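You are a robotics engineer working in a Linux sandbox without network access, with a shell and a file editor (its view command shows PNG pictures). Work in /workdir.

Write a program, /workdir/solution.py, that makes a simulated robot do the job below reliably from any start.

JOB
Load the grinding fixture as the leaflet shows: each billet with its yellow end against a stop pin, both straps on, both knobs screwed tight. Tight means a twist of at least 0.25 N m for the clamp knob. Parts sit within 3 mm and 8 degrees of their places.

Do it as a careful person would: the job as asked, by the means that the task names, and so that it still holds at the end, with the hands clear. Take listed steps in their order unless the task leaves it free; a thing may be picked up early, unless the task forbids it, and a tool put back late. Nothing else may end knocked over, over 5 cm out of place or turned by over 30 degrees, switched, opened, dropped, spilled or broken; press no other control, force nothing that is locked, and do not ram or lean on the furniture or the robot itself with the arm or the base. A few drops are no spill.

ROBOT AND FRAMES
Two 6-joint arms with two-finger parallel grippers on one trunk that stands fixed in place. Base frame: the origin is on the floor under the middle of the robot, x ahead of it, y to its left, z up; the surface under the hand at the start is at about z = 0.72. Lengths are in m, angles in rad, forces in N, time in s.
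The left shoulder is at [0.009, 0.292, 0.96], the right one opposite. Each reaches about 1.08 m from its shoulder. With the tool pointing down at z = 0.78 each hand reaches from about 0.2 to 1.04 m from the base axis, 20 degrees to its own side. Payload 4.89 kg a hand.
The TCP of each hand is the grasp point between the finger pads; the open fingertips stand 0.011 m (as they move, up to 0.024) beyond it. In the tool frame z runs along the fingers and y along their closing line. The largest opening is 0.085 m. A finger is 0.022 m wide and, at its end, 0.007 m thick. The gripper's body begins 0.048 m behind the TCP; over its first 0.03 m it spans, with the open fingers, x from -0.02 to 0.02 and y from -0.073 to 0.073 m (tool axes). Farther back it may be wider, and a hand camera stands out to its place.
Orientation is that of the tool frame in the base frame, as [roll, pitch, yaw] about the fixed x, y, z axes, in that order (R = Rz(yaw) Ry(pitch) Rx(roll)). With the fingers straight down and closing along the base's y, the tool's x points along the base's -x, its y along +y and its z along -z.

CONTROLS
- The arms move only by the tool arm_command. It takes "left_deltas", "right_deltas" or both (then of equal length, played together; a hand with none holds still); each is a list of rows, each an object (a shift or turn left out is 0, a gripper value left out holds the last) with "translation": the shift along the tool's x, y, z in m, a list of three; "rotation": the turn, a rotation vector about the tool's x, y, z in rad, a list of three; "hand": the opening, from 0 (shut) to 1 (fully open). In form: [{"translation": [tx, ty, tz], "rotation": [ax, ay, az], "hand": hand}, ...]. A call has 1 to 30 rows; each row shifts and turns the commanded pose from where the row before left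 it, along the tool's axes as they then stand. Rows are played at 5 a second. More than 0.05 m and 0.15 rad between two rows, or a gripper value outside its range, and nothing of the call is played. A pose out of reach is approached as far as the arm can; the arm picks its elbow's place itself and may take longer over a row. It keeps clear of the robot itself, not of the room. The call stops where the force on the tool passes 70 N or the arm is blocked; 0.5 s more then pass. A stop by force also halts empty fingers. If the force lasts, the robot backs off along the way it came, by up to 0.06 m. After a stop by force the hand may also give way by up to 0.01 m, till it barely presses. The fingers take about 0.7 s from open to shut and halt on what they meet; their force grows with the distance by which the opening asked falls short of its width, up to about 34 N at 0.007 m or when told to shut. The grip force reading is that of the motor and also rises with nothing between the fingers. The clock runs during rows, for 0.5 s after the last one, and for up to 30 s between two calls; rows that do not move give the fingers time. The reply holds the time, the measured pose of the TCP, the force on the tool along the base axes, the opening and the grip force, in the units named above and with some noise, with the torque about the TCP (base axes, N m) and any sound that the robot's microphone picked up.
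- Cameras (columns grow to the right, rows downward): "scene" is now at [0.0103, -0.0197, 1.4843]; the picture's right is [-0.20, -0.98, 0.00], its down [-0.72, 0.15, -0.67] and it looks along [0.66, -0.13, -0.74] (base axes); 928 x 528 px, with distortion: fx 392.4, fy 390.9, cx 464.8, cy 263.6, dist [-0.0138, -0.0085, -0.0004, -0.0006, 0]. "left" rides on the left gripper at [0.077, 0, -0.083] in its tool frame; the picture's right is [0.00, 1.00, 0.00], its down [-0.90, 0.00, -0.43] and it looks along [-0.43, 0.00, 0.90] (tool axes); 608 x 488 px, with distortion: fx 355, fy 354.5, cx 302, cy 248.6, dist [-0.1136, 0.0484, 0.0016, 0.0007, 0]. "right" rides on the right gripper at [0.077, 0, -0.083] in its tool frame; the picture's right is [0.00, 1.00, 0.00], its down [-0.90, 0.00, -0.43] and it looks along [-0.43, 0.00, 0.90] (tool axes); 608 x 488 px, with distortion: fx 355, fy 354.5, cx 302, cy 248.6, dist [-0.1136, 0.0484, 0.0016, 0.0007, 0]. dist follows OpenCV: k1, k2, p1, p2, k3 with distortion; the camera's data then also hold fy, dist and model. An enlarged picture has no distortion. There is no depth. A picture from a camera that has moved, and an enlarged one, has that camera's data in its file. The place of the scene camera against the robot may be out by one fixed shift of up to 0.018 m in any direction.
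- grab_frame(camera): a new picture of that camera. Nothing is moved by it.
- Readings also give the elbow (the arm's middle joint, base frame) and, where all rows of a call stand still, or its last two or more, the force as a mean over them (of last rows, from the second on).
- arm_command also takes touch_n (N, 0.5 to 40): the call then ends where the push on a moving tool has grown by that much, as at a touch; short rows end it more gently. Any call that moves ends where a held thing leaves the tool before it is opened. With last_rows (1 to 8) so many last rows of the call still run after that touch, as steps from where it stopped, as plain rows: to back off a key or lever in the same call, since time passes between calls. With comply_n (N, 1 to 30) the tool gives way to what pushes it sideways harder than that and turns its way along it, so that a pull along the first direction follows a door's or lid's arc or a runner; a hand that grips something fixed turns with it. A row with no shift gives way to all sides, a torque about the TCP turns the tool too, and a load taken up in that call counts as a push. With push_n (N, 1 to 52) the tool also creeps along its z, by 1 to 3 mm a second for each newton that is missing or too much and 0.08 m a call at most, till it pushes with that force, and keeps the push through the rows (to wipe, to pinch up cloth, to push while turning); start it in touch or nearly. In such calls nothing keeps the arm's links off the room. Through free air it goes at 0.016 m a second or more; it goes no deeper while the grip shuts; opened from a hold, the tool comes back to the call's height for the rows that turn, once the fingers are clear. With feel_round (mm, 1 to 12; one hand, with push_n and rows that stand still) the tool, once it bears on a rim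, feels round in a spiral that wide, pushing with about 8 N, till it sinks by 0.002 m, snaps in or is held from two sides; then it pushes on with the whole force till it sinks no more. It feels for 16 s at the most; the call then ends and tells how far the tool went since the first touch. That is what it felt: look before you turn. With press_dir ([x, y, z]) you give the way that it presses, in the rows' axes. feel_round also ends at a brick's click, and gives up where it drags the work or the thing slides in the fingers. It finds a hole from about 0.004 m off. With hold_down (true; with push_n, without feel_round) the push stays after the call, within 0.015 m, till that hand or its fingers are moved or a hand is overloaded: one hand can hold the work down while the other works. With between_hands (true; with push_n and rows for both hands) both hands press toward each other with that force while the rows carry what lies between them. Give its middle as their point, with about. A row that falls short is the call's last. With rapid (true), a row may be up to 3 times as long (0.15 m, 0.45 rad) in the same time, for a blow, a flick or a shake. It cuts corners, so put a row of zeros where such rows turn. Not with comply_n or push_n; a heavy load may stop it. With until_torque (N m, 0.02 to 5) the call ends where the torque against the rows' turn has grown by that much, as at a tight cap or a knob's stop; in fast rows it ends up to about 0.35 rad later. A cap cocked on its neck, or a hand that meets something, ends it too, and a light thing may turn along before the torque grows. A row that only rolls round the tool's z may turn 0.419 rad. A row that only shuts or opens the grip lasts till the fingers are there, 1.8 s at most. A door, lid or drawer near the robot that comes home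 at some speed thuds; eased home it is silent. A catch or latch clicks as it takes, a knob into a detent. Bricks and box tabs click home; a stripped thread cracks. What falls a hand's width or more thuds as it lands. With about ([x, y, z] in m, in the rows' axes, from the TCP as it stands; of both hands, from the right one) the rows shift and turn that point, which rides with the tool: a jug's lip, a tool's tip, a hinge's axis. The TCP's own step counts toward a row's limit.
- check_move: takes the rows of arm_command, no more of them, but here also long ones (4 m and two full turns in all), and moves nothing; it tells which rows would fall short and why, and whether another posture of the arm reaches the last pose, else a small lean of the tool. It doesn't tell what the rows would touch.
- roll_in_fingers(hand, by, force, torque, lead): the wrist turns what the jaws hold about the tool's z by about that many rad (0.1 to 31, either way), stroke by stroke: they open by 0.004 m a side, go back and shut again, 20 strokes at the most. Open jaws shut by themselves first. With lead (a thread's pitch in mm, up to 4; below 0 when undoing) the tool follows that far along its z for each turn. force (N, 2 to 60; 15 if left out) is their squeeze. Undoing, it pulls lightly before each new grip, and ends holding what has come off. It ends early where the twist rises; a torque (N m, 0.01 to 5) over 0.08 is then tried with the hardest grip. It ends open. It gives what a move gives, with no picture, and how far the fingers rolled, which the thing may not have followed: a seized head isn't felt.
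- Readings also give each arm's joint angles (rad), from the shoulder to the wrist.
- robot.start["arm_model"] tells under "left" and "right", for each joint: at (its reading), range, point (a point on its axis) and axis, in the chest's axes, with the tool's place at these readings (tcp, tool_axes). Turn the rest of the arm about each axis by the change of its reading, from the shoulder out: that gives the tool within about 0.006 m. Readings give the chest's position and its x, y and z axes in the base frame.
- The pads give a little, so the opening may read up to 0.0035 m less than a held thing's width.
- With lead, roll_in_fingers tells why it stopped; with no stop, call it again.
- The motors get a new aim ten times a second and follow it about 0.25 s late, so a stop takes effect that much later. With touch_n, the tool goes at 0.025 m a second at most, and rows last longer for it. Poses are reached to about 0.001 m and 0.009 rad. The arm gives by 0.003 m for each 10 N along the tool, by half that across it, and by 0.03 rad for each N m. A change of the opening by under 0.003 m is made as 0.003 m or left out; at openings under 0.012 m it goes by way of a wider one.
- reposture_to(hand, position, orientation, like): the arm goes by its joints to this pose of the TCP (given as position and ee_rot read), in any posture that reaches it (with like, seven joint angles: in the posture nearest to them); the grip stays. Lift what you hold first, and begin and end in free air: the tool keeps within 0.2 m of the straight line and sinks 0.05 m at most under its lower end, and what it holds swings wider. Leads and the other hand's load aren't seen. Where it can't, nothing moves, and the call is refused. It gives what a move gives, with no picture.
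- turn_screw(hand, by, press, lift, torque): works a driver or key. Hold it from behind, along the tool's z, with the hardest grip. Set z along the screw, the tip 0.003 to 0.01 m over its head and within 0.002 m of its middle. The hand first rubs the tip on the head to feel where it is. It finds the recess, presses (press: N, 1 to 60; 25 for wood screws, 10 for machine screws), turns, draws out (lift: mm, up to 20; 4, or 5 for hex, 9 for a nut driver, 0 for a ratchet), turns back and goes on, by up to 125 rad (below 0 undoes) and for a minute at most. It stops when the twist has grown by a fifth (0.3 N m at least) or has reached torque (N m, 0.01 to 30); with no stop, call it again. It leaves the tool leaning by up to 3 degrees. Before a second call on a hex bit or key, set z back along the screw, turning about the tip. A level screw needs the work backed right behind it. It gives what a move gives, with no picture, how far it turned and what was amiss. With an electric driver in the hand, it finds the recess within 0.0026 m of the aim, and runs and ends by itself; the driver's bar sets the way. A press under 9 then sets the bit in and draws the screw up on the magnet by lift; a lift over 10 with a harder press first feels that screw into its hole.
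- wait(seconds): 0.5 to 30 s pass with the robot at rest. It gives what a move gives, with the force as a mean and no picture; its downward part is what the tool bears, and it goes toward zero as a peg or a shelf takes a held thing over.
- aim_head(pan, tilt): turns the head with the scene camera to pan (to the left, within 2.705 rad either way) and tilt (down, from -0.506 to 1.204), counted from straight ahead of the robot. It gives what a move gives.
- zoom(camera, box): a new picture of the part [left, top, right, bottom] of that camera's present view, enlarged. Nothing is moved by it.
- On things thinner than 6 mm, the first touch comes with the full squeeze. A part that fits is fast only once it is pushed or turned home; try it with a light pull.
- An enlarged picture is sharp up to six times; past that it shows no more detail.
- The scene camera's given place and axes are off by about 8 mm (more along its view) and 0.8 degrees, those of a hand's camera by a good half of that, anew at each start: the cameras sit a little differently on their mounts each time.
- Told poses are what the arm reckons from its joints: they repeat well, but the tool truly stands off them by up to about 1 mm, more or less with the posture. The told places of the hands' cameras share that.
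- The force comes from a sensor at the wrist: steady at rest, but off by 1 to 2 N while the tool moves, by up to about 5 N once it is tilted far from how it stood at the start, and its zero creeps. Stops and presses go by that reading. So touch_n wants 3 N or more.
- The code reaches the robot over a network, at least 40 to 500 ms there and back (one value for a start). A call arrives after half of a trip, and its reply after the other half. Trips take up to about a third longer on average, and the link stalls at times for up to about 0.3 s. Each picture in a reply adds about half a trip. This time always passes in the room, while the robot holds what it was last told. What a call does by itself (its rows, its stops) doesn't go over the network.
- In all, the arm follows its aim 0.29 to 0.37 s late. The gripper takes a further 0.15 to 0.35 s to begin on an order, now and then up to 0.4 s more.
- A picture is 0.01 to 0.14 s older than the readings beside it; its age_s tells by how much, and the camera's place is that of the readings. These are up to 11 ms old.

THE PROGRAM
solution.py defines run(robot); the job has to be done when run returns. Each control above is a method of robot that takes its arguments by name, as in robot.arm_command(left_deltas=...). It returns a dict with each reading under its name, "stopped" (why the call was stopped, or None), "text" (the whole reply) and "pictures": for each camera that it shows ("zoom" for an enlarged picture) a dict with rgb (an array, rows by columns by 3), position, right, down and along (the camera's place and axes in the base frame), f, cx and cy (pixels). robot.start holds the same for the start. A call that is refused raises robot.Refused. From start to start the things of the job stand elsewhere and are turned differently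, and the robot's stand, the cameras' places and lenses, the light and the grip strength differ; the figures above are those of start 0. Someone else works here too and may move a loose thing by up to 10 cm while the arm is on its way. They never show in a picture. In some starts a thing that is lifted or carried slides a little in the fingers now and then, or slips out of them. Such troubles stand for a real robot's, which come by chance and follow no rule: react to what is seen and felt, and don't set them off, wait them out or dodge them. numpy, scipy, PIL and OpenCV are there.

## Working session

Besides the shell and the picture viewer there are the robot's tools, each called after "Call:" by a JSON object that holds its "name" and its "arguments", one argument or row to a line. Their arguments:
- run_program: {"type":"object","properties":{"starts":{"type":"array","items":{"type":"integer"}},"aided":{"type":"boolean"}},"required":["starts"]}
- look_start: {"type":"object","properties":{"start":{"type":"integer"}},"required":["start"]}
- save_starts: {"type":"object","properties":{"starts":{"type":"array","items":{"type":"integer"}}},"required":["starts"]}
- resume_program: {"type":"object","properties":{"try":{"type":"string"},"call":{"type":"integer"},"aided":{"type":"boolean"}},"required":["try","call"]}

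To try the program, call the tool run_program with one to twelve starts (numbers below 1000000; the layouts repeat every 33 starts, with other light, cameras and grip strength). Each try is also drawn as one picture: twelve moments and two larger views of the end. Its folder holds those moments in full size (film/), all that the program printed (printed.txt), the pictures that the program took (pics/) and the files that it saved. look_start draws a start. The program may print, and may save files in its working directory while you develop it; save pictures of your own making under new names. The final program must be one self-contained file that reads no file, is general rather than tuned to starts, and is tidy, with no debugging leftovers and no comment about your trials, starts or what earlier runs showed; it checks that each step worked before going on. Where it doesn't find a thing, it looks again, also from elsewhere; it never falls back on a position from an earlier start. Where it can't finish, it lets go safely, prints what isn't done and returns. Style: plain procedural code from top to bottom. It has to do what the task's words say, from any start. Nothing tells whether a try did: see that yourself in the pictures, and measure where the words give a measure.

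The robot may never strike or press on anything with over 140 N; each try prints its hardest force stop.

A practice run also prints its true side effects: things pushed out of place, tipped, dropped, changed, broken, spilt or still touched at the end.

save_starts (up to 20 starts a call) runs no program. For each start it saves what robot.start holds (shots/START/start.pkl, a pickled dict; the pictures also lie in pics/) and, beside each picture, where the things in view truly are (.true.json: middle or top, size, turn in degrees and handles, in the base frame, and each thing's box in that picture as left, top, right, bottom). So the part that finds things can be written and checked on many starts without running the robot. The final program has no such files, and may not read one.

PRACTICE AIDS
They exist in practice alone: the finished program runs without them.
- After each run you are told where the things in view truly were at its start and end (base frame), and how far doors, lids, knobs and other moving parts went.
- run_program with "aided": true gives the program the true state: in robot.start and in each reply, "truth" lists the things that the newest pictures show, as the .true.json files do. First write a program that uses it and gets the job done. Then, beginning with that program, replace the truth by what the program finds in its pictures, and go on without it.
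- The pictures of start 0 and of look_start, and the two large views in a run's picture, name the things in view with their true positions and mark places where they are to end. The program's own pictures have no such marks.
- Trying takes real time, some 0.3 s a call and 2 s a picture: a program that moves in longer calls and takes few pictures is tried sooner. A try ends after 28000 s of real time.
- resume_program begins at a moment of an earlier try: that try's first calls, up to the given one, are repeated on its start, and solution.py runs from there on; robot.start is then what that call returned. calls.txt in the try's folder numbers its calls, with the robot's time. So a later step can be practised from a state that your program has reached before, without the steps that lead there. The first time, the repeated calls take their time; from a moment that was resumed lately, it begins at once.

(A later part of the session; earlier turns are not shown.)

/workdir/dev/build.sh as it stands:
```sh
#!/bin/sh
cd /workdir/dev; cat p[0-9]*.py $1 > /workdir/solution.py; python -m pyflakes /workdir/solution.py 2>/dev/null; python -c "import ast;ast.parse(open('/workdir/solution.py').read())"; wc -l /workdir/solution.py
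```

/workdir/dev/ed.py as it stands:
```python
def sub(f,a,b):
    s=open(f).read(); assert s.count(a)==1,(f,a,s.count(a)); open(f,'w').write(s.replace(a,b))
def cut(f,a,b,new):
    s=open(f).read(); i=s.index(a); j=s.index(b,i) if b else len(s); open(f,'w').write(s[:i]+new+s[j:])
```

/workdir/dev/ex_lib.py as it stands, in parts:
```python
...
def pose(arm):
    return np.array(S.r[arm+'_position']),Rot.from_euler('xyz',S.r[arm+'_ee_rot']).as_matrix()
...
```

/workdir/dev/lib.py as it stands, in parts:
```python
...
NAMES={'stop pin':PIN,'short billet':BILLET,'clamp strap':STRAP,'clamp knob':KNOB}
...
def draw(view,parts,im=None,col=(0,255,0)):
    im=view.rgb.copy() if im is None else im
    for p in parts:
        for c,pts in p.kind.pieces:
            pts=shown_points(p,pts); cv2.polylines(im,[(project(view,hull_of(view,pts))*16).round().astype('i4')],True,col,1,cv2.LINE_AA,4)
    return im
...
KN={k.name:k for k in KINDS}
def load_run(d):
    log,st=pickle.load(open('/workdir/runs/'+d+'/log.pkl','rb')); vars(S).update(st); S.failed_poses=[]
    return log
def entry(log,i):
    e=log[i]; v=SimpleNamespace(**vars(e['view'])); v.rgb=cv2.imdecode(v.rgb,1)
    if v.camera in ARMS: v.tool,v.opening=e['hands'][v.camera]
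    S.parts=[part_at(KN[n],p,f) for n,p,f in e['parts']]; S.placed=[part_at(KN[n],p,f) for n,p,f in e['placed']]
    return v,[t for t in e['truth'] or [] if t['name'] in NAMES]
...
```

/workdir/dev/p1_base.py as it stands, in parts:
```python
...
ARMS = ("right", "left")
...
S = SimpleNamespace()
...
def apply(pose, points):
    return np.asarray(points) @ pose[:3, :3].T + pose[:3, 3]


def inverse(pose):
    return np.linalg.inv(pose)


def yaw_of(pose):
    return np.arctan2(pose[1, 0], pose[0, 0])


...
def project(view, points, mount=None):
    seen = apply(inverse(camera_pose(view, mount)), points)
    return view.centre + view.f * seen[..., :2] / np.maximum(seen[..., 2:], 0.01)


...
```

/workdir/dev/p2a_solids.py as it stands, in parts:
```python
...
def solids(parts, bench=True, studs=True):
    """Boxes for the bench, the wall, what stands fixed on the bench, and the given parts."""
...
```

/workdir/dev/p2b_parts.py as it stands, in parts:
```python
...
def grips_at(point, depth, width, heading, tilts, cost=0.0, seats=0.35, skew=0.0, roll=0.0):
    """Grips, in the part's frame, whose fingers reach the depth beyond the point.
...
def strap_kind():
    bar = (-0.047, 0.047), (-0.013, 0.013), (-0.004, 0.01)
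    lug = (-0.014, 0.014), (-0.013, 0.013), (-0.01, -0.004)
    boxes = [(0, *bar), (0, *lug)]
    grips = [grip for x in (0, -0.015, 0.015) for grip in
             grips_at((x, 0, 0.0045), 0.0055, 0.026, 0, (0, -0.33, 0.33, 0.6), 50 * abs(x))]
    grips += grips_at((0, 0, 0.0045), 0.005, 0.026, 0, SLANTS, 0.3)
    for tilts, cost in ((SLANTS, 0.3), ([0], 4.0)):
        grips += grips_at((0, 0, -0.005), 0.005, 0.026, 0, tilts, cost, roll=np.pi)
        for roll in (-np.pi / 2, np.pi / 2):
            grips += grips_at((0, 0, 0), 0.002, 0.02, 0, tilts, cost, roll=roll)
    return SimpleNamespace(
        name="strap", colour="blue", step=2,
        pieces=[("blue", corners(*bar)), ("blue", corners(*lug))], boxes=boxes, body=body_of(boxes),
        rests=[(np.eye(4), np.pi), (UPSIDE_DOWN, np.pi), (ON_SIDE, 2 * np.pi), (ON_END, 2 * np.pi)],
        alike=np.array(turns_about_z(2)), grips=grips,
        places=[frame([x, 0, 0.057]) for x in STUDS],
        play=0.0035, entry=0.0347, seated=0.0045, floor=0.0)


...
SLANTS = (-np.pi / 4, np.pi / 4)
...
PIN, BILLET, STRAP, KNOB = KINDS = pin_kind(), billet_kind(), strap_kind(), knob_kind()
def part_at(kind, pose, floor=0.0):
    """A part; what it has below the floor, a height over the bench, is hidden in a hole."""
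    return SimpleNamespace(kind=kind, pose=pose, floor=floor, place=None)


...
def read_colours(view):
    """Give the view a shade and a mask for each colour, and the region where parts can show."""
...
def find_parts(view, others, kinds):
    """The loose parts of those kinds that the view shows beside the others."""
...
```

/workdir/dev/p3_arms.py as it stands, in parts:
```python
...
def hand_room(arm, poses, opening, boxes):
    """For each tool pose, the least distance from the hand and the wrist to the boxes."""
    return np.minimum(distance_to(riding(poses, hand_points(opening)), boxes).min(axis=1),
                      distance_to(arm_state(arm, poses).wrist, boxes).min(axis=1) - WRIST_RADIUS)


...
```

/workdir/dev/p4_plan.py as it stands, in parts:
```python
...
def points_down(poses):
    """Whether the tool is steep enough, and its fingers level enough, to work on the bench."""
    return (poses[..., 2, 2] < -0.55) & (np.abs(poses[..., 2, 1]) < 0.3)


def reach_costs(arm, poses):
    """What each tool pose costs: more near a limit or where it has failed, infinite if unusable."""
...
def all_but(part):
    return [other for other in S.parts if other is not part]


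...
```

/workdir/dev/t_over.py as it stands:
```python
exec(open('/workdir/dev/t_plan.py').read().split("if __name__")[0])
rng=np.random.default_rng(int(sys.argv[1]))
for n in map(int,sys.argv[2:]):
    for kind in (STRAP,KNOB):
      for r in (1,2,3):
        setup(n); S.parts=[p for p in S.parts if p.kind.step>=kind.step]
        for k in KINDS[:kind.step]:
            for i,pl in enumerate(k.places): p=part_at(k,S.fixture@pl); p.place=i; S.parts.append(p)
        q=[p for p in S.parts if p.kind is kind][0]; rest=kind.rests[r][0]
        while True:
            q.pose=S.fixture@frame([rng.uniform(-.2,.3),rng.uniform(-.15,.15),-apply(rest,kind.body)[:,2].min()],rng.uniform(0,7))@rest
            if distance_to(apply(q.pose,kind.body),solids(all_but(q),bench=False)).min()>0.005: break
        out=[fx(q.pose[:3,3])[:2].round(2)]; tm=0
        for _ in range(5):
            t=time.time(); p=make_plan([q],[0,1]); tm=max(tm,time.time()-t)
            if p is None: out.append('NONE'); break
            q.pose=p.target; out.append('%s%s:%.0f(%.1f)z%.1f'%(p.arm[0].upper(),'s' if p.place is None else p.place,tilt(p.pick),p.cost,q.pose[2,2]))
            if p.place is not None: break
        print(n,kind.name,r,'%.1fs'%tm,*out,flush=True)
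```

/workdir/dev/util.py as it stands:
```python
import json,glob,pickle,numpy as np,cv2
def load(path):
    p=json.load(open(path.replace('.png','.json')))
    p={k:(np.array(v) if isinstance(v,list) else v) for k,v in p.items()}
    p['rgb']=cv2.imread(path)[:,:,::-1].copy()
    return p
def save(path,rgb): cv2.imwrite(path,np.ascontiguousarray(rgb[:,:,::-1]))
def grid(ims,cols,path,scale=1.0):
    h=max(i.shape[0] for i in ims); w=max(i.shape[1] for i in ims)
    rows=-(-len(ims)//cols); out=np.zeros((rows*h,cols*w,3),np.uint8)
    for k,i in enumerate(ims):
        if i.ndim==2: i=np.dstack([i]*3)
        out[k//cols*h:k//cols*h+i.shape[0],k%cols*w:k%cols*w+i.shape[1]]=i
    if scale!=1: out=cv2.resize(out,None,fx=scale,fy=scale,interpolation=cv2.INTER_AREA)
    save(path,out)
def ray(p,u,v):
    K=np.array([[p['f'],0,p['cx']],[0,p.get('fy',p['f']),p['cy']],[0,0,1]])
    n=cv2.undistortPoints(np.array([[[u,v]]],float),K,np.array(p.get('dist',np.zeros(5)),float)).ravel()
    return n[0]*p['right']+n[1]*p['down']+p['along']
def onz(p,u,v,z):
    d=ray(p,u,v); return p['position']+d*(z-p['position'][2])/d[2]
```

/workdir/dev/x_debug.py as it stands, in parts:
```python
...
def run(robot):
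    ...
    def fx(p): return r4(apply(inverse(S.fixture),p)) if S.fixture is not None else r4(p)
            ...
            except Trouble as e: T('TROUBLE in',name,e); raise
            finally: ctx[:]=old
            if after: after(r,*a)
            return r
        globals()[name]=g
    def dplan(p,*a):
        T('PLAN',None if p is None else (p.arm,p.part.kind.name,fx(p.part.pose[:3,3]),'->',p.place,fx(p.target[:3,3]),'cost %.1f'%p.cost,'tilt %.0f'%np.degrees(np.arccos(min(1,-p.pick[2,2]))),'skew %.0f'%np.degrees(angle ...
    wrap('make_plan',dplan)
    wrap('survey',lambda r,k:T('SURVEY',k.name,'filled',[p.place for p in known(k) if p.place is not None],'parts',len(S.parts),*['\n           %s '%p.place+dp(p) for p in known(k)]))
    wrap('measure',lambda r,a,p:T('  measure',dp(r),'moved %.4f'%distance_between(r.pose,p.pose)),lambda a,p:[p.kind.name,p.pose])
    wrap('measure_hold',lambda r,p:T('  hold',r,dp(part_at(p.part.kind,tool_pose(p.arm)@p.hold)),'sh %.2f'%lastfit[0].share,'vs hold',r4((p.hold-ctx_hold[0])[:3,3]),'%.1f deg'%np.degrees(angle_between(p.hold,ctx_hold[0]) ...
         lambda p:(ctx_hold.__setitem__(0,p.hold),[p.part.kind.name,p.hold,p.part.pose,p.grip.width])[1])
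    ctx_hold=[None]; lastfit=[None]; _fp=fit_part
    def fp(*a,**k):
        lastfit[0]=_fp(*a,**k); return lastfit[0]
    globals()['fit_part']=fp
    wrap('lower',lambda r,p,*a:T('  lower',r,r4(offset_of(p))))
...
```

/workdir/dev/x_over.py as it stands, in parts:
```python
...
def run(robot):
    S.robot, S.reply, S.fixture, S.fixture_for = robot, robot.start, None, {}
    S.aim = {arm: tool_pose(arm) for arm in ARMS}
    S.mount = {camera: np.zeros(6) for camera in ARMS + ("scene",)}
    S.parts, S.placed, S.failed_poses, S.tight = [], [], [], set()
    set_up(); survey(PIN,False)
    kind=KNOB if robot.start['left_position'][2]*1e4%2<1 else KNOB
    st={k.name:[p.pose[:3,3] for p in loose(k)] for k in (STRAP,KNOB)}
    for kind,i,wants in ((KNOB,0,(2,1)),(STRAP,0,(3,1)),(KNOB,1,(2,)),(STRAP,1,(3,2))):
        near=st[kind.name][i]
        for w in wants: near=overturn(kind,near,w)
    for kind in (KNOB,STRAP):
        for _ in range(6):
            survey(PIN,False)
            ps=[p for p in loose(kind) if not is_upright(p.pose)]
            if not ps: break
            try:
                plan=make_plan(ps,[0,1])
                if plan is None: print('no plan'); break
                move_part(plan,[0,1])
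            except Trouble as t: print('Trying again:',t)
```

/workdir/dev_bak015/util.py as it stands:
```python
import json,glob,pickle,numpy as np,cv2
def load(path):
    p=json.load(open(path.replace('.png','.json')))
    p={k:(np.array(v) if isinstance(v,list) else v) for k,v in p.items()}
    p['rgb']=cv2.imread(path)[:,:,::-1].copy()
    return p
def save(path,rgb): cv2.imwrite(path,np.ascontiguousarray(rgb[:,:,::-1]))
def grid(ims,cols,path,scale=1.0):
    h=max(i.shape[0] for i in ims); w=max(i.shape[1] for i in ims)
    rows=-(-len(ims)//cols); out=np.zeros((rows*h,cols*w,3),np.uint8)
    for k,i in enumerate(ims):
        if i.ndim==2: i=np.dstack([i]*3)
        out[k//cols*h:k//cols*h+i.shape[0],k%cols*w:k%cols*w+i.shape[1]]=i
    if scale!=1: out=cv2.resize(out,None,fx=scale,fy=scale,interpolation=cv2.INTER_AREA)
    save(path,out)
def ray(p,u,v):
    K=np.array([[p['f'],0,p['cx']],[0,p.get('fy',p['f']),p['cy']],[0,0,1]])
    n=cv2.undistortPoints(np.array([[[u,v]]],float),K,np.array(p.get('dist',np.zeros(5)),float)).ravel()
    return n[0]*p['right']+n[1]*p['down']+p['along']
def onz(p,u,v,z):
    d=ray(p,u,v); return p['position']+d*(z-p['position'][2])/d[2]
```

Call:
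{"name": "run_program", "arguments": {
  "starts": [7,10],
  "aided": true
}}

```text
start 7: the program crashed; ended at 58 s after 32 calls; force stops 0; side effects: none; picture: runs/020_start7/film.png
truly, at the start (base frame, m): stop pin middle [0.823, -0.134, 0.745], turned -90.0 degrees; short billet middle [0.652, 0.375, 0.736], turned -115.0 degrees; stop pin middle [0.823, -0.178, 0.745], turned -90.0 degrees; short billet middle [0.671, 0.242, 0.736], turned -62.0 degrees; stop pin middle [0.823, -0.222, 0.745], turned -90.0 degrees; short billet middle [0.743, 0.378, 0.736], turned 86.0 degrees; stop pin middle [0.823, -0.266, 0.745], turned -90.0 degrees; short billet middle [0.862, 0.212, 0.736], turned -70.0 degrees; clamp strap middle [0.634, -0.051, 0.73], turned -123.0 degrees; clamp strap middle [0.768, -0.221, 0.73], turned -94.0 degrees; clamp knob middle [0.623, -0.162, 0.733], turned -126.0 degrees; clamp knob middle [0.635, -0.315, 0.733], turned -118.0 degrees
truly, at the end (base frame, m): stop pin middle [0.823, -0.134, 0.745], turned -90.0 degrees; short billet middle [0.652, 0.375, 0.736], turned -115.0 degrees; stop pin middle [0.823, -0.178, 0.745], turned -90.0 degrees; short billet middle [0.671, 0.242, 0.736], turned -62.0 degrees; stop pin middle [0.823, -0.222, 0.745], turned -90.0 degrees; short billet middle [0.743, 0.378, 0.736], turned 86.0 degrees; stop pin middle [0.823, -0.266, 0.745], turned -90.0 degrees; short billet middle [0.862, 0.212, 0.736], turned -70.0 degrees; clamp strap middle [0.634, -0.051, 0.73], turned -123.0 degrees; clamp strap middle [0.768, -0.221, 0.73], turned -94.0 degrees; clamp knob middle [0.623, -0.162, 0.733], turned -126.0 degrees; clamp knob middle [0.635, -0.315, 0.733], turned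 -118.0 degrees; finger nut middle [0.608, 0.605, 0.727], turned -90.0 degrees; finger nut middle [0.608, 0.675, 0.727], turned -90.0 degrees; jaw sensor middle [0.718, 0.61, 0.75], turned -90.0 degrees
end sim 56 real 80 calls 32
Traceback (most recent call last):
  File "solution.py", line 1518, in run
    try: _run(R())
         ~~~~^^^^^
  File "solution.py", line 1433, in run
    set_up(); survey(PIN,False)
              ~~~~~~^^^^^^^^^^^
  File "solution.py", line 1492, in g
    if after: after(r,*a)
              ~~~~~^^^^^^
TypeError: run.<locals>.<lambda>() takes 2 positional arguments but 3 were given

start 10: the program crashed; ended at 64 s after 32 calls; force stops 0; side effects: none; picture: runs/020_start10/film.png
truly, at the start (base frame, m): stop pin middle [0.735, -0.076, 0.745], turned -135.0 degrees; short billet middle [1.001, 0.393, 0.736], turned -159.0 degrees; stop pin middle [0.704, -0.107, 0.745], turned -135.0 degrees; short billet middle [0.863, 0.377, 0.736], turned -66.0 degrees; stop pin middle [0.672, -0.138, 0.745], turned -135.0 degrees; short billet middle [0.913, 0.297, 0.736], turned 28.0 degrees; stop pin middle [0.641, -0.169, 0.745], turned -135.0 degrees; short billet middle [0.999, 0.137, 0.736], turned -133.0 degrees; clamp strap middle [0.613, 0.076, 0.73], turned -141.0 degrees; clamp strap middle [0.578, -0.047, 0.73], turned -169.0 degrees; clamp knob middle [0.585, 0.158, 0.733], turned -99.0 degrees; clamp knob middle [0.439, 0.003, 0.733], turned 14.0 degrees
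truly, at the end (base frame, m): stop pin middle [0.735, -0.076, 0.745], turned -135.0 degrees; short billet middle [1.001, 0.393, 0.736], turned -159.0 degrees; stop pin middle [0.704, -0.107, 0.745], turned -135.0 degrees; short billet middle [0.863, 0.377, 0.736], turned -66.0 degrees; stop pin middle [0.672, -0.138, 0.745], turned -135.0 degrees; short billet middle [0.913, 0.297, 0.736], turned 28.0 degrees; stop pin middle [0.641, -0.169, 0.745], turned -135.0 degrees; short billet middle [0.999, 0.137, 0.736], turned -133.0 degrees; clamp strap middle [0.613, 0.076, 0.73], turned -141.0 degrees; clamp strap middle [0.578, -0.047, 0.73], turned -169.0 degrees; clamp knob middle [0.585, 0.158, 0.733], turned -99.0 degrees; clamp knob middle [0.439, 0.003, 0.733], turned 14.0 degrees
end sim 61 real 91 calls 32
Traceback (most recent call last):
  File "solution.py", line 1518, in run
    try: _run(R())
         ~~~~^^^^^
  File "solution.py", line 1433, in run
    set_up(); survey(PIN,False)
              ~~~~~~^^^^^^^^^^^
  File "solution.py", line 1492, in g
    if after: after(r,*a)
              ~~~~~^^^^^^
TypeError: run.<locals>.<lambda>() takes 2 positional arguments but 3 were given
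```

```bash
cd /workdir/dev; sed -i "s/wrap('survey',lambda r,k:/wrap('survey',lambda r,k,*a:/" x_debug.py; python - <<'EOF'
from ed import *
sub('p2b_parts.py','grips_at((0, 0, 0.0045), 0.005, 0.026, 0, SLANTS, 0.3)','grips_at((0, 0, 0.0055), 0.005, 0.026, 0, SLANTS)')
EOF
./build.sh "x_over.py x_debug.py"; cat > t_a.py <<'EOF'
exec(open('/workdir/dev/t_over.py').read().split("        out=[")[0].replace("(1,2,3)","(1,)").replace("(STRAP,KNOB)","(STRAP,)"))
print(fx(q.pose[:3,3]),np.degrees(yaw_of(inverse(S.fixture)@q.pose)))
print([(p.kind.name,fx(p.pose[:3,3]).round(2)) for p in S.parts if p.place is None])
for g in STRAP.grips:
    P=q.pose@STRAP.alike@g.pose
    if points_down(P).any(): print(g.cost,[ (reach_costs(a,P).round(1),hand_room(a,P,g.opening,solids(all_but(q))).round(4)) for a in ARMS])
EOF
python t_a.py 0 0
```

```text
1522 /workdir/solution.py
[ 0.1185 -0.0691  0.01  ] 16.433269953255483
[('strap', array([ 0.12, -0.07,  0.01])), ('strap', array([ 0.27, -0.  ,  0.01])), ('knob', array([ 0.07, -0.13,  0.01])), ('knob', array([ 0.23, -0.13,  0.01]))]
1.8707963267948966 [(array([0.3, 0.7]), array([-0.0023, -0.0039])), (array([0.7, 0.4]), array([-0.0023, -0.0039]))]
2.3707963267948964 [(array([0.3, 0.7]), array([-0.0007, -0.0019])), (array([0.7, 0.4]), array([-0.0007, -0.0019]))]
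1.8707963267948966 [(array([0.1, 0.5]), array([-0.0039, -0.0023])), (array([0.4, 0.4]), array([-0.0039, -0.0023]))]
2.3707963267948964 [(array([0.1, 0.5]), array([-0.0019, -0.0007])), (array([0.4, 0.4]), array([-0.0019, -0.0007]))]
4.0 [(array([0.2, 0.6]), array([-0.0033, -0.0033])), (array([0.4, 0.4]), array([-0.0033, -0.0033]))]
4.5 [(array([0.2, 0.6]), array([-0.0004, -0.0004])), (array([0.4, 0.4]), array([-0.0004, -0.0004]))]
```

Call:
{"name": "run_program", "arguments": {
  "starts": [7,10],
  "aided": true
}}

```text
start 7: the program ran to its end; ended at 372 s after 162 calls; force stops 0; side effects: none; picture: runs/021_start7/film.png
truly, at the start (base frame, m): stop pin middle [0.823, -0.134, 0.745], turned -90.0 degrees; short billet middle [0.652, 0.375, 0.736], turned -115.0 degrees; stop pin middle [0.823, -0.178, 0.745], turned -90.0 degrees; short billet middle [0.671, 0.242, 0.736], turned -62.0 degrees; stop pin middle [0.823, -0.222, 0.745], turned -90.0 degrees; short billet middle [0.743, 0.378, 0.736], turned 86.0 degrees; stop pin middle [0.823, -0.266, 0.745], turned -90.0 degrees; short billet middle [0.862, 0.212, 0.736], turned -70.0 degrees; clamp strap middle [0.634, -0.051, 0.73], turned -123.0 degrees; clamp strap middle [0.768, -0.221, 0.73], turned -94.0 degrees; clamp knob middle [0.623, -0.162, 0.733], turned -126.0 degrees; clamp knob middle [0.635, -0.315, 0.733], turned -118.0 degrees
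truly, at the end (base frame, m): stop pin middle [0.823, -0.134, 0.745], turned -90.0 degrees; short billet middle [0.652, 0.375, 0.736], turned -115.0 degrees; stop pin middle [0.823, -0.178, 0.745], turned -90.0 degrees; short billet middle [0.671, 0.242, 0.736], turned -62.0 degrees; stop pin middle [0.823, -0.222, 0.745], turned -90.0 degrees; short billet middle [0.743, 0.378, 0.736], turned 86.0 degrees; stop pin middle [0.823, -0.266, 0.745], turned -90.0 degrees; short billet middle [0.862, 0.212, 0.736], turned -70.0 degrees; clamp strap middle [0.535, -0.064, 0.73], turned -150.0 degrees; clamp strap middle [0.598, 0.031, 0.733], turned -31.0 degrees; clamp knob middle [0.632, -0.149, 0.74], turned -75.0 degrees; clamp knob middle [0.563, -0.241, 0.741], turned -90.0 degrees; finger nut middle [0.608, 0.605, 0.727], turned -90.0 degrees
no plan knob 1
no plan strap 1
Trying again: no grip was found on a knob
end sim 372 real 613 calls 162

start 10: the program ran to its end; ended at 448 s after 180 calls; force stops 0; side effects: none; picture: runs/021_start10/film.png
truly, at the start (base frame, m): stop pin middle [0.735, -0.076, 0.745], turned -135.0 degrees; short billet middle [1.001, 0.393, 0.736], turned -159.0 degrees; stop pin middle [0.704, -0.107, 0.745], turned -135.0 degrees; short billet middle [0.863, 0.377, 0.736], turned -66.0 degrees; stop pin middle [0.672, -0.138, 0.745], turned -135.0 degrees; short billet middle [0.913, 0.297, 0.736], turned 28.0 degrees; stop pin middle [0.641, -0.169, 0.745], turned -135.0 degrees; short billet middle [0.999, 0.137, 0.736], turned -133.0 degrees; clamp strap middle [0.613, 0.076, 0.73], turned -141.0 degrees; clamp strap middle [0.578, -0.047, 0.73], turned -169.0 degrees; clamp knob middle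 [0.585, 0.158, 0.733], turned -99.0 degrees; clamp knob middle [0.439, 0.003, 0.733], turned 14.0 degrees
truly, at the end (base frame, m): 
no plan knob 1
no plan strap 2
Trying again: no grip was found on a knob
end sim 448 real 715 calls 180
```

```bash
cd /workdir/runs; for s in 7 10; do echo == $s; grep -E "PLAN|PRINT|measure |hold " 021_start$s/trace.txt | grep -v zoom| sed 's/stretch.*//; s/skew 0//' | cut -c1-170; done; cd ../dev; cat > t_a.py <<'EOF'
from lib import *
ims=[]
for run in ('021_start7','021_start10'):
    log=load_run(run)
    for i,e in enumerate(log):
        if e['ctx']=='measure':
            v,tr=entry(log,i); k=KN[e['extra'][0]]; t=min([t for t in tr if NAMES[t['name']] is k],key=lambda t:np.linalg.norm(e['extra'][1][:3,3]-t['centre']))
            if t['tilt']>10:
                im=draw(v,[part_at(k,e['extra'][1])]); cv2.putText(im,'%s %d tilt %d'%(run[4:],i,t['tilt']),(10,30),0,0.9,(255,255,255),2); ims.append(im)
util.grid(ims[:12],4,'a.png',0.7)
EOF
python t_a.py
```

```text
== 7
   56.1 PLAN ('right', 'knob', [0.3742, -0.0981, 0.0138], '->', None, [0.3, -0.17, 0.02], 'cost 1.8', 'tilt 45', '', 'open 0.059', '
   74.6   measure knob [0.3745, -0.0994, 0.0138] z1.00 sh 1.00 fill 0.86 err [-2.9, 1.6, 0.0] yaw -118.0/32 tilt 0/0 moved 0.0014
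   84.5   hold False knob [0.2998, -0.1716, 0.0394] z0.00 sh 0.00 fill 0.00 err [-1.8, -0.5, 2.6] yaw -91.0/90 tilt 89/90 sh 0.73 vs hold [0.0011, -0.0001, 0.0013] 0.3 de
   93.6 PLAN None
   93.6 PRINT no plan knob 1
   93.6 PLAN ('right', 'strap', [0.1111, -0.0979, 0.0108], '->', None, [0.09, -0.135, 0.047], 'cost 1.8', 'tilt 45', '', 'open 0.044', '
  110.7   measure strap [0.1122, -0.0984, 0.0108] z1.00 sh 1.00 fill 0.99 err [-0.0, -0.1, 0.0] yaw -123.0/56 tilt 0/0 moved 0.0012
  121.0   hold False strap [0.0898, -0.1346, 0.0679] z0.00 sh 0.00 fill 0.00 err [-0.1, 0.4, -0.9] yaw -50.0/101 tilt 90/90 sh 1.00 vs hold [0.0, 0.0, 0.0] 0.0 deg
  131.0 PLAN None
  131.0 PRINT no plan strap 1
  131.0 PLAN ('right', 'knob', [0.2219, -0.1097, 0.0138], '->', None, [0.21, -0.1, 0.02], 'cost 1.6', 'tilt 45', '', 'open 0.059', '
  149.2   measure knob [0.2227, -0.1076, 0.0138] z1.00 sh 0.98 fill 1.00 err [1.5, 0.4, 0.0] yaw -126.0/23 tilt 0/0 moved 0.0023
  158.5   hold False knob [0.2104, -0.1008, 0.0406] z0.00 sh 0.00 fill 0.00 err [-0.7, -0.3, 0.9] yaw -76.0/104 tilt 90/90 sh 1.00 vs hold [0.0, 0.0, 0.0] 0.0 deg
  167.7 PLAN ('right', 'strap', [0.281, 0.0365, 0.0108], '->', None, [0.06, -0.1, 0.047], 'cost 3.1', 'tilt 45', '', 'open 0.035', '
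  180.2   measure strap [0.2807, 0.0369, 0.0108] z1.00 sh 1.00 fill 1.00 err [0.8, 1.0, 0.0] yaw -94.0/86 tilt 0/0 moved 0.0005
  192.7   hold False strap [0.0593, -0.1001, 0.0683] z-0.02 sh 0.00 fill 0.00 err [0.5, 0.7, -0.5] yaw -69.0/40 tilt 90/89 sh 1.00 vs hold [-0.0014, 0.0002, -0.0007] 1.3 
  202.5 PLAN ('left', 'strap', [0.0595, -0.1006, 0.0478], '->', None, [0.03, -0.135, 0.013], 'cost 2.5', 'tilt 45', '', 'open 0.038', '
  214.1   measure strap [0.0635, -0.101, 0.0478] z0.00 sh 1.00 fill 1.00 err [0.6, -2.4, 0.0] yaw 30.0/-150 tilt 90/90 moved 0.0040
  224.0   hold False strap [0.0313, -0.1361, 0.0342] z0.00 sh 0.00 fill 0.00 err [-1.4, -0.1, -1.6] yaw -31.0/149 tilt 90/90 sh 0.86 vs hold [0.0013, -0.0008, -0.0013] 0.
  234.4 PLAN ('right', 'knob', [0.2104, -0.1005, 0.0176], '->', None, [0.21, -0.1, 0.013], 'cost 0.7', 'tilt 38', '', 'open 0.059', '
  246.4   measure knob [0.2085, -0.1014, 0.0176] z0.54 sh 0.57 fill 0.82 err [-1.4, 1.6, -3.2] yaw -75.0/-166 tilt 90/57 moved 0.0021
  246.4 PLAN ('right', 'knob', [0.2085, -0.1014, 0.0176], '->', None, [0.21, -0.1, 0.013], 'cost 0.7', 'tilt 38', '', 'open 0.059', '
  251.0   measure knob [0.2075, -0.0995, 0.0176] z0.54 sh 0.82 fill 0.99 err [0.6, 2.6, -3.2] yaw -75.0/-145 tilt 90/57 moved 0.0022
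  251.0 PLAN ('right', 'knob', [0.2075, -0.0995, 0.0176], '->', None, [0.21, -0.1, 0.013], 'cost 0.8', 'tilt 38', '', 'open 0.059', '
  253.6   measure knob [0.2065, -0.1007, 0.0176] z0.54 sh 0.78 fill 0.94 err [-0.7, 3.6, -3.2] yaw -75.0/-129 tilt 90/57 moved 0.0016
  253.6 PLAN ('right', 'knob', [0.2065, -0.1007, 0.0176], '->', None, [0.21, -0.1, 0.013], 'cost 0.9', 'tilt 38', '', 'open 0.059', '
  257.5 PRINT Trying again: no grip was found on a knob
  260.7 PLAN ('right', 'knob', [0.2109, -0.1004, 0.0176], '->', None, [0.21, -0.1, 0.013], 'cost 0.7', 'tilt 38', '', 'open 0.059', '
  272.5   measure knob [0.2086, -0.1015, 0.0176] z0.54 sh 0.57 fill 0.82 err [-1.4, 1.5, -3.2] yaw -75.0/-166 tilt 90/57 moved 0.0026
  272.5 PLAN ('right', 'knob', [0.2086, -0.1015, 0.0176], '->', None, [0.21, -0.1, 0.013], 'cost 0.7', 'tilt 38', '', 'open 0.059', '
  277.3   measure knob [0.2077, -0.0992, 0.0176] z0.54 sh 0.79 fill 0.99 err [0.9, 2.4, -3.2] yaw -75.0/-145 tilt 90/57 moved 0.0024
  277.3 PLAN ('right', 'knob', [0.2077, -0.0992, 0.0176], '->', None, [0.21, -0.1, 0.013], 'cost 0.8', 'tilt 38', '', 'open 0.059', '
  280.1   measure knob [0.2069, -0.1013, 0.0176] z0.54 sh 0.80 fill 0.93 err [-1.2, 3.2, -3.2] yaw -75.0/-128 tilt 90/57 moved 0.0022
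  280.1 PLAN ('left', 'knob', [0.2069, -0.1013, 0.0176], '->', None, [0.21, -0.1, 0.013], 'cost 1.0', 'tilt 38', '', 'open 0.059', '
  287.5 PRINT Trying again: no grip was found on a knob
  289.1 PLAN ('right', 'knob', [0.2108, -0.1005, 0.0176], '->', None, [0.21, -0.1, 0.013], 'cost 0.7', 'tilt 38', '', 'open 0.059', '
  300.7   measure knob [0.2088, -0.1016, 0.0176] z0.54 sh 0.57 fill 0.82 err [-1.6, 1.3, -3.2] yaw -75.0/-166 tilt 90/57 moved 0.0023
  300.7 PLAN ('right', 'knob', [0.2088, -0.1016, 0.0176], '->', None, [0.21, -0.1, 0.013], 'cost 0.7', 'tilt 38', '', 'open 0.059', '
  305.4   measure knob [0.2077, -0.0995, 0.0176] z0.54 sh 0.80 fill 0.99 err [0.6, 2.3, -3.2] yaw -75.0/-145 tilt 90/57 moved 0.0024
  305.4 PLAN ('right', 'knob', [0.2077, -0.0995, 0.0176], '->', None, [0.21, -0.1, 0.013], 'cost 0.8', 'tilt 38', '', 'open 0.059', '
  308.2   measure knob [0.2072, -0.1018, 0.0176] z0.54 sh 0.79 fill 0.92 err [-1.7, 2.9, -3.2] yaw -75.0/-128 tilt 90/57 moved 0.0024
  308.2 PLAN ('right', 'knob', [0.2072, -0.1018, 0.0176], '->', None, [0.21, -0.1, 0.013], 'cost 1.1', 'tilt 39', '', 'open 0.059', '
  312.1 PRINT Trying again: no grip was found on a knob
  315.3 PLAN ('right', 'knob', [0.2107, -0.1005, 0.0176], '->', None, [0.21, -0.1, 0.013], 'cost 0.7', 'tilt 38', '', 'open 0.059', '
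  327.7   measure knob [0.2084, -0.1015, 0.0176] z0.54 sh 0.58 fill 0.83 err [-1.4, 1.7, -3.2] yaw -75.0/-167 tilt 90/57 moved 0.0025
  327.7 PLAN ('right', 'knob', [0.2084, -0.1015, 0.0176], '->', None, [0.21, -0.1, 0.013], 'cost 0.7', 'tilt 38', '', 'open 0.059', '
  332.5   measure knob [0.2076, -0.0994, 0.0176] z0.54 sh 0.80 fill 0.99 err [0.7, 2.5, -3.2] yaw -75.0/-145 tilt 90/57 moved 0.0022
  332.5 PLAN ('right', 'knob', [0.2076, -0.0994, 0.0176], '->', None, [0.21, -0.1, 0.013], 'cost 0.8', 'tilt 38', '', 'open 0.059', '
  335.4   measure knob [0.2069, -0.1013, 0.0176] z0.54 sh 0.83 fill 0.93 err [-1.2, 3.2, -3.2] yaw -75.0/-128 tilt 90/57 moved 0.0020
  335.4 PLAN ('right', 'knob', [0.2069, -0.1013, 0.0176], '->', None, [0.21, -0.1, 0.013], 'cost 1.2', 'tilt 39', '', 'open 0.059', '
  339.3 PRINT Trying again: no grip was found on a knob
  342.5 PLAN ('right', 'knob', [0.2108, -0.1004, 0.0176], '->', None, [0.21, -0.1, 0.013], 'cost 0.7', 'tilt 38', '', 'open 0.059', '
  356.5   measure knob [0.2083, -0.1015, 0.0176] z0.54 sh 0.55 fill 0.81 err [-1.4, 1.7, -3.2] yaw -75.0/-166 tilt 90/57 moved 0.0027
  356.5 PLAN ('right', 'knob', [0.2083, -0.1015, 0.0176], '->', None, [0.21, -0.1, 0.013], 'cost 0.7', 'tilt 38', '', 'open 0.059', '
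  361.6   measure knob [0.2076, -0.0997, 0.0176] z0.54 sh 0.83 fill 0.99 err [0.3, 2.5, -3.2] yaw -75.0/-145 tilt 90/57 moved 0.0019
  361.6 PLAN ('right', 'knob', [0.2076, -0.0997, 0.0176], '->', None, [0.21, -0.1, 0.013], 'cost 0.8', 'tilt 38', '', 'open 0.059', '
  364.6   measure knob [0.2068, -0.1012, 0.0176] z0.54 sh 0.76 fill 0.92 err [-1.1, 3.2, -3.2] yaw -75.0/-128 tilt 90/57 moved 0.0016
  364.6 PLAN ('left', 'knob', [0.2068, -0.1012, 0.0176], '->', None, [0.21, -0.1, 0.013], 'cost 1.2', 'tilt 39', '', 'open 0.059', '
  372.3 PRINT Trying again: no grip was found on a knob
== 10
   60.8 PLAN ('left', 'knob', [0.3477, -0.1751, 0.0139], '->', None, [0.27, -0.17, 0.02], 'cost 1.7', 'tilt 45', '', 'open 0.059', '
   80.1   measure knob [0.3466, -0.1753, 0.0139] z1.00 sh 0.96 fill 0.79 err [-1.5, 1.1, 0.0] yaw 14.0/45 tilt 0/0 moved 0.0011
   90.9   hold False knob [0.2699, -0.1707, 0.0399] z-0.01 sh 0.00 fill 0.00 err [-3.0, 1.2, 2.0] yaw 59.0/60 tilt 90/89 sh 0.92 vs hold [0.0019, 0.0001, 0.001] 0.8 deg
  101.4 PLAN None
  101.4 PRINT no plan knob 1
  101.4 PLAN ('right', 'strap', [0.1726, -0.1021, 0.0109], '->', None, [0.18, -0.1, 0.047], 'cost 1.8', 'tilt 45', '', 'open 0.044', '
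  119.0   measure strap [0.1736, -0.1025, 0.0109] z1.00 sh 0.92 fill 0.94 err [-1.8, -0.9, 0.0] yaw -141.0/39 tilt 0/0 moved 0.0011
  130.7   hold False strap [0.1812, -0.0993, 0.0651] z-0.00 sh 0.00 fill 0.00 err [-0.8, -0.6, -1.8] yaw -134.0/97 tilt 90/90 sh 1.00 vs hold [-0.0013, -0.0006, 0.0018] 0
  141.9 PLAN ('left', 'strap', [0.1747, -0.0955, 0.0479], '->', None, [0.18, -0.1, 0.01], 'cost 2.3', 'tilt 45', '', 'open 0.044', '
  153.0   measure strap [0.1795, -0.1, 0.0479] z0.00 sh 1.00 fill 0.99 err [-0.1, 0.1, 0.0] yaw 165.0/-15 tilt 90/90 moved 0.0066
  153.0 PLAN ('left', 'strap', [0.1795, -0.1, 0.0479], '->', None, [0.18, -0.1, 0.01], 'cost 2.3', 'tilt 45', '', 'open 0.044', '
  158.6   measure strap [0.1774, -0.0978, 0.0479] z0.00 sh 0.99 fill 1.00 err [2.8, 0.0, 0.0] yaw 165.0/-15 tilt 90/90 moved 0.0030
  169.4   hold False strap [0.1797, -0.1003, 0.0297] z-1.00 sh 0.00 fill 0.00 err [-0.5, -0.9, -1.3] yaw -15.0/165 tilt 180/0 sh 1.00 vs hold [0.0, 0.0, 0.0] 0.0 deg
  180.5 PLAN ('left', 'knob', [0.1356, -0.1808, 0.0139], '->', None, [0.12, -0.17, 0.02], 'cost 1.6', 'tilt 45', '', 'open 0.059', '
  191.5   measure knob [0.1338, -0.1802, 0.0139] z1.00 sh 0.98 fill 1.00  moved 0.0019
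  201.9   hold False knob [0.1202, -0.1701, 0.0397] z0.00 sh 0.00 fill 0.00  sh 0.91 vs hold [0.0, 0.0, 0.0] 0.0 deg
  212.1 PLAN ('right', 'strap', [0.2839, -0.04, 0.0109], '->', None, [0.06, -0.1, 0.047], 'cost 1.8', 'tilt 45', '', 'open 0.044', '
  223.5   measure strap [0.2843, -0.04, 0.0109] z1.00 sh 0.89 fill 0.97  moved 0.0004
  236.1   hold False strap [0.0587, -0.0992, 0.067] z-0.03 sh 0.00 fill 0.00  sh 1.00 vs hold [-0.0013, -0.0001, 0.001] 2.0 deg
  247.5 PLAN None
  247.5 PRINT no plan strap 2
  247.5 PLAN ('left', 'knob', [0.1223, -0.1736, 0.0178], '->', None, [0.12, -0.17, 0.013], 'cost 0.7', 'tilt 38', '', 'open 0.059', '
  265.9   measure knob [0.1226, -0.1716, 0.0178] z0.54 sh 0.63 fill 0.81  moved 0.0020
  265.9 PLAN ('left', 'knob', [0.1226, -0.1716, 0.0178], '->', None, [0.12, -0.17, 0.013], 'cost 0.7', 'tilt 38', '', 'open 0.059', '
  271.0   measure knob [0.1208, -0.1673, 0.0178] z0.54 sh 0.75 fill 0.99  moved 0.0047
  281.0   hold False knob [0.1199, -0.1707, 0.0325] z1.00 sh 0.00 fill 0.00  sh 0.24 vs hold [0.0, 0.0, 0.0] 0.0 deg
  292.3 PLAN ('left', 'knob', [0.2669, -0.1638, 0.0178], '->', None, [0.3, -0.17, 0.013], 'cost 0.8', 'tilt 38', '', 'open 0.059', '
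  303.6   measure knob [0.266, -0.1595, 0.0178] z0.54 sh 0.75 fill 0.77  moved 0.0044
  303.6 PLAN ('left', 'knob', [0.266, -0.1595, 0.0178], '->', None, [0.3, -0.17, 0.013], 'cost 0.7', 'tilt 38', '', 'open 0.059', '
  309.0   measure knob [0.2669, -0.1564, 0.0178] z0.54 sh 0.57 fill 0.75  moved 0.0032
  309.0 PLAN ('left', 'knob', [0.2669, -0.1564, 0.0178], '->', None, [0.3, -0.17, 0.013], 'cost 0.8', 'tilt 38', '', 'open 0.059', '
  312.8   measure knob [0.2689, -0.1568, 0.0178] z0.54 sh 0.66 fill 0.75  moved 0.0021
  312.8 PLAN ('left', 'knob', [0.2689, -0.1568, 0.0178], '->', None, [0.3, -0.17, 0.013], 'cost 0.9', 'tilt 38', '', 'open 0.059', '
  317.8 PRINT Trying again: no grip was found on a knob
  321.5 PLAN ('left', 'knob', [0.267, -0.1638, 0.0178], '->', None, [0.3, -0.17, 0.013], 'cost 0.7', 'tilt 38', '', 'open 0.059', '
  333.5   measure knob [0.2659, -0.1595, 0.0178] z0.54 sh 0.75 fill 0.77  moved 0.0044
  333.5 PLAN ('left', 'knob', [0.2659, -0.1595, 0.0178], '->', None, [0.3, -0.17, 0.013], 'cost 0.7', 'tilt 38', '', 'open 0.059', '
  339.1   measure knob [0.2663, -0.1556, 0.0178] z0.54 sh 0.52 fill 0.74  moved 0.0039
  339.1 PLAN ('left', 'knob', [0.2663, -0.1556, 0.0178], '->', None, [0.3, -0.135, 0.013], 'cost 0.8', 'tilt 38', '', 'open 0.059', '
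  343.0   measure knob [0.2684, -0.1565, 0.0178] z0.54 sh 0.66 fill 0.76  moved 0.0024
  343.0 PLAN ('right', 'knob', [0.2684, -0.1565, 0.0178], '->', None, [0.3, -0.135, 0.013], 'cost 1.0', 'tilt 38', '', 'open 0.059', '
  352.3 PRINT Trying again: no grip was found on a knob
  354.1 PLAN ('left', 'knob', [0.267, -0.1639, 0.0178], '->', None, [0.3, -0.17, 0.013], 'cost 0.8', 'tilt 38', '', 'open 0.059', '
  367.0   measure knob [0.266, -0.1596, 0.0178] z0.54 sh 0.72 fill 0.77  moved 0.0044
  367.0 PLAN ('left', 'knob', [0.266, -0.1596, 0.0178], '->', None, [0.3, -0.17, 0.013], 'cost 0.7', 'tilt 38', '', 'open 0.059', '
  372.9   measure knob [0.2661, -0.1555, 0.0178] z0.54 sh 0.52 fill 0.74  moved 0.0041
  372.9 PLAN ('left', 'knob', [0.2661, -0.1555, 0.0178], '->', None, [0.3, -0.135, 0.013], 'cost 0.8', 'tilt 38', '', 'open 0.059', '
  377.2   measure knob [0.2687, -0.1569, 0.0178] z0.54 sh 0.69 fill 0.76  moved 0.0030
  377.2 PLAN ('left', 'knob', [0.2687, -0.1569, 0.0178], '->', None, [0.3, -0.17, 0.013], 'cost 1.0', 'tilt 39', '', 'open 0.059', '
  382.5 PRINT Trying again: no grip was found on a knob
  386.3 PLAN ('left', 'knob', [0.2669, -0.1638, 0.0178], '->', None, [0.3, -0.17, 0.013], 'cost 0.8', 'tilt 38', '', 'open 0.059', '
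  398.7   measure knob [0.2659, -0.1595, 0.0178] z0.54 sh 0.78 fill 0.77  moved 0.0044
  398.7 PLAN ('left', 'knob', [0.2659, -0.1595, 0.0178], '->', None, [0.3, -0.17, 0.013], 'cost 0.7', 'tilt 38', '', 'open 0.059', '
  404.3   measure knob [0.2663, -0.1554, 0.0178] z0.54 sh 0.52 fill 0.75  moved 0.0042
  404.3 PLAN ('left', 'knob', [0.2663, -0.1554, 0.0178], '->', None, [0.3, -0.135, 0.013], 'cost 0.8', 'tilt 38', '', 'open 0.059', '
  408.3   measure knob [0.2686, -0.1566, 0.0178] z0.54 sh 0.66 fill 0.75  moved 0.0027
  408.3 PLAN ('left', 'knob', [0.2686, -0.1566, 0.0178], '->', None, [0.3, -0.17, 0.013], 'cost 1.1', 'tilt 39', '', 'open 0.059', '
  413.4 PRINT Trying again: no grip was found on a knob
  417.2 PLAN ('left', 'knob', [0.267, -0.1638, 0.0178], '->', None, [0.3, -0.17, 0.013], 'cost 0.7', 'tilt 38', '', 'open 0.059', '
  429.5   measure knob [0.2659, -0.1595, 0.0178] z0.54 sh 0.78 fill 0.77  moved 0.0045
  429.5 PLAN ('left', 'knob', [0.2659, -0.1595, 0.0178], '->', None, [0.3, -0.17, 0.013], 'cost 0.7', 'tilt 38', '', 'open 0.059', '
  435.2   measure knob [0.2663, -0.1559, 0.0178] z0.54 sh 0.55 fill 0.75  moved 0.0036
  435.2 PLAN ('left', 'knob', [0.2663, -0.1559, 0.0178], '->', None, [0.3, -0.17, 0.013], 'cost 0.8', 'tilt 38', '', 'open 0.059', '
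  439.1   measure knob [0.2688, -0.1568, 0.0178] z0.54 sh 0.67 fill 0.75  moved 0.0026
  439.1 PLAN ('right', 'knob', [0.2688, -0.1568, 0.0178], '->', None, [0.3, -0.135, 0.013], 'cost 1.2', 'tilt 39', '', 'open 0.059', '
  448.2 PRINT Trying again: no grip was found on a knobTraceback (most recent call last):
  File "/workdir/dev/t_a.py", line 7, in <module>
    v,tr=entry(log,i); k=KN[e['extra'][0]]; t=min([t for t in tr if NAMES[t['name']] is k],key=lambda t:np.linalg.norm(e['extra'][1][:3,3]-t['centre']))
                                              ~~~^^^^^^^^^^^^^^^^^^^^^^^^^^^^^^^^^^^^^^^^^^^^^^^^^^^^^^^^^^^^^^^^^^^^^^^^^^^^^^^^^^^^^^^^^^^^^^^^^^^^^^^
ValueError: min() iterable argument is empty
```

View /workdir/dev/a.png

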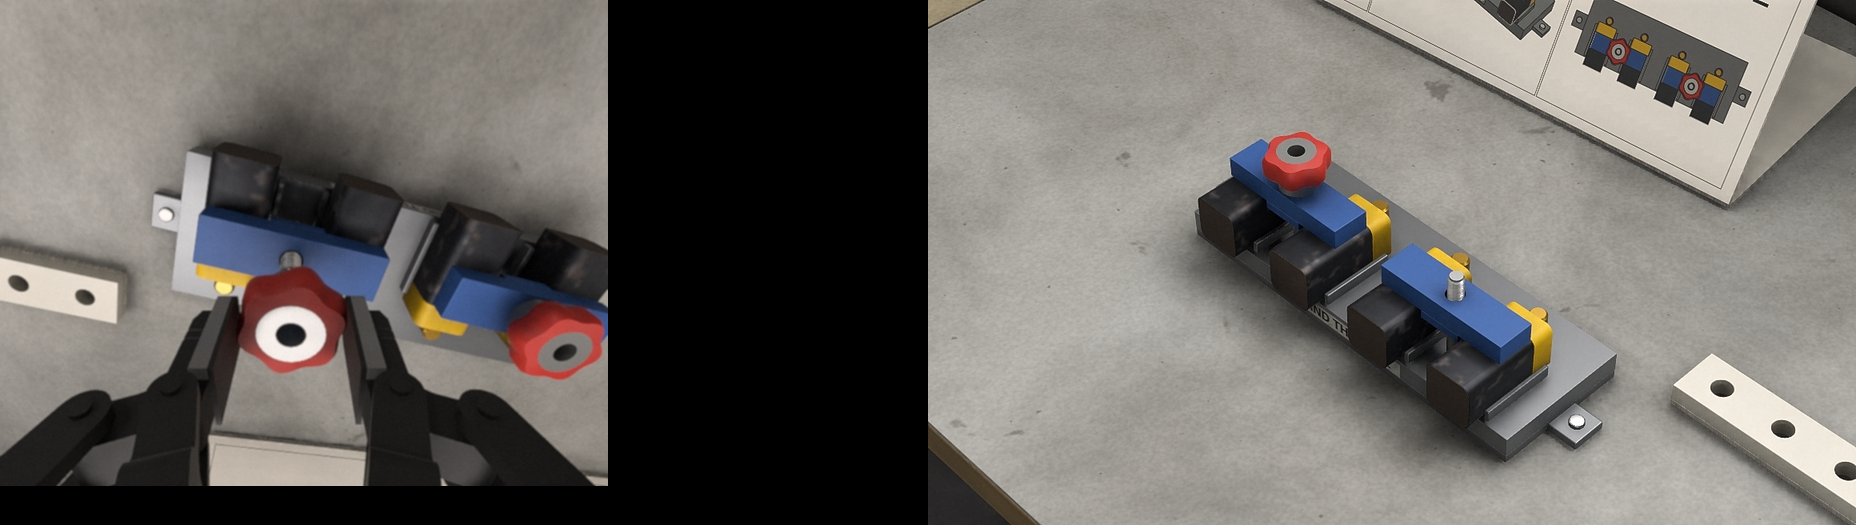

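```bash
cd /workdir/dev; cat > t_a.py <<'EOF'
from lib import *
ims=[]
for run,ts in (('021_start7',(214,246,251)),('021_start10',(153,265,271,303,309))):
    log=load_run(run)
    for i,e in enumerate(log):
        if e['ctx']=='measure' and int(e['t']) in ts:
            v,tr=entry(log,i); k=KN[e['extra'][0]]
            im=draw(v,[part_at(k,e['extra'][1])]); cv2.putText(im,'%s %d'%(run[4:],i),(10,30),0,0.9,(255,255,255),2); ims.append(cv2.resize(im,(456,366)))
util.grid(ims[:12],4,'a.png'); ims=[]
for run in ('021_start7','021_start10'):
    log=load_run(run)
    for i in [i for i,e in enumerate(log) if e['ctx']=='survey'][1::2][5::4][:2]:
        v,tr=entry(log,i); read_colours(v); ps=find_parts(v,[],KINDS[2:]); c=project(v,apply(S.fixture,[0.15,-0.12,0])).astype(int)
        big=SimpleNamespace(**vars(v)); big.rgb=cv2.resize(v.rgb,None,fx=3,fy=3,interpolation=cv2.INTER_CUBIC); big.f=3*v.f; big.centre=3*v.centre+1
        im=draw(big,ps); y0=min(max(3*c[1]-250,0),im.shape[0]-500); ims.append(im[y0:y0+500,max(3*c[0]-456,0):3*c[0]+456]); print(run,i,[(p.kind.name,round(p.pose[2,2],1),round(p.score,2),round(p.share,2)) for p in ps])
a=cv2.imread('a.png')[:,:,::-1]; util.grid(ims,2,'b.png'); b=cv2.imread('b.png')[:,:,::-1]; util.save('a.png',np.vstack([a,b[:,:1824]]))
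EOF
python t_a.py
```

```text
021_start7 30 [('knob', np.float64(0.5), np.float32(0.78), np.float64(0.57)), ('knob', np.float64(1.0), np.float32(0.63), np.float64(1.0)), ('strap', np.float64(1.0), np.float32(0.93), np.float64(1.0)), ('strap', np.float64(1.0), np.float32(0.93), np.float64(1.0))]
021_start7 47 [('knob', np.float64(0.5), np.float32(0.79), np.float64(0.62)), ('knob', np.float64(0.5), np.float32(0.78), np.float64(0.57)), ('strap', np.float64(1.0), np.float32(0.94), np.float64(1.0)), ('strap', np.float64(0.0), np.float32(0.94), np.float64(0.99))]
021_start10 33 [('knob', np.float64(1.0), np.float32(0.69), np.float64(1.0)), ('knob', np.float64(0.5), np.float32(0.83), np.float64(0.78)), ('strap', np.float64(1.0), np.float32(0.94), np.float64(1.0)), ('strap', np.float64(1.0), np.float32(0.88), np.float64(0.99))]
021_start10 48 [('knob', np.float64(1.0), np.float32(0.7), np.float64(1.0)), ('knob', np.float64(0.5), np.float32(0.82), np.float64(0.83)), ('strap', np.float64(1.0), np.float32(0.88), np.float64(0.98)), ('strap', np.float64(1.0), np.float32(0.94), np.float64(0.91))]
```

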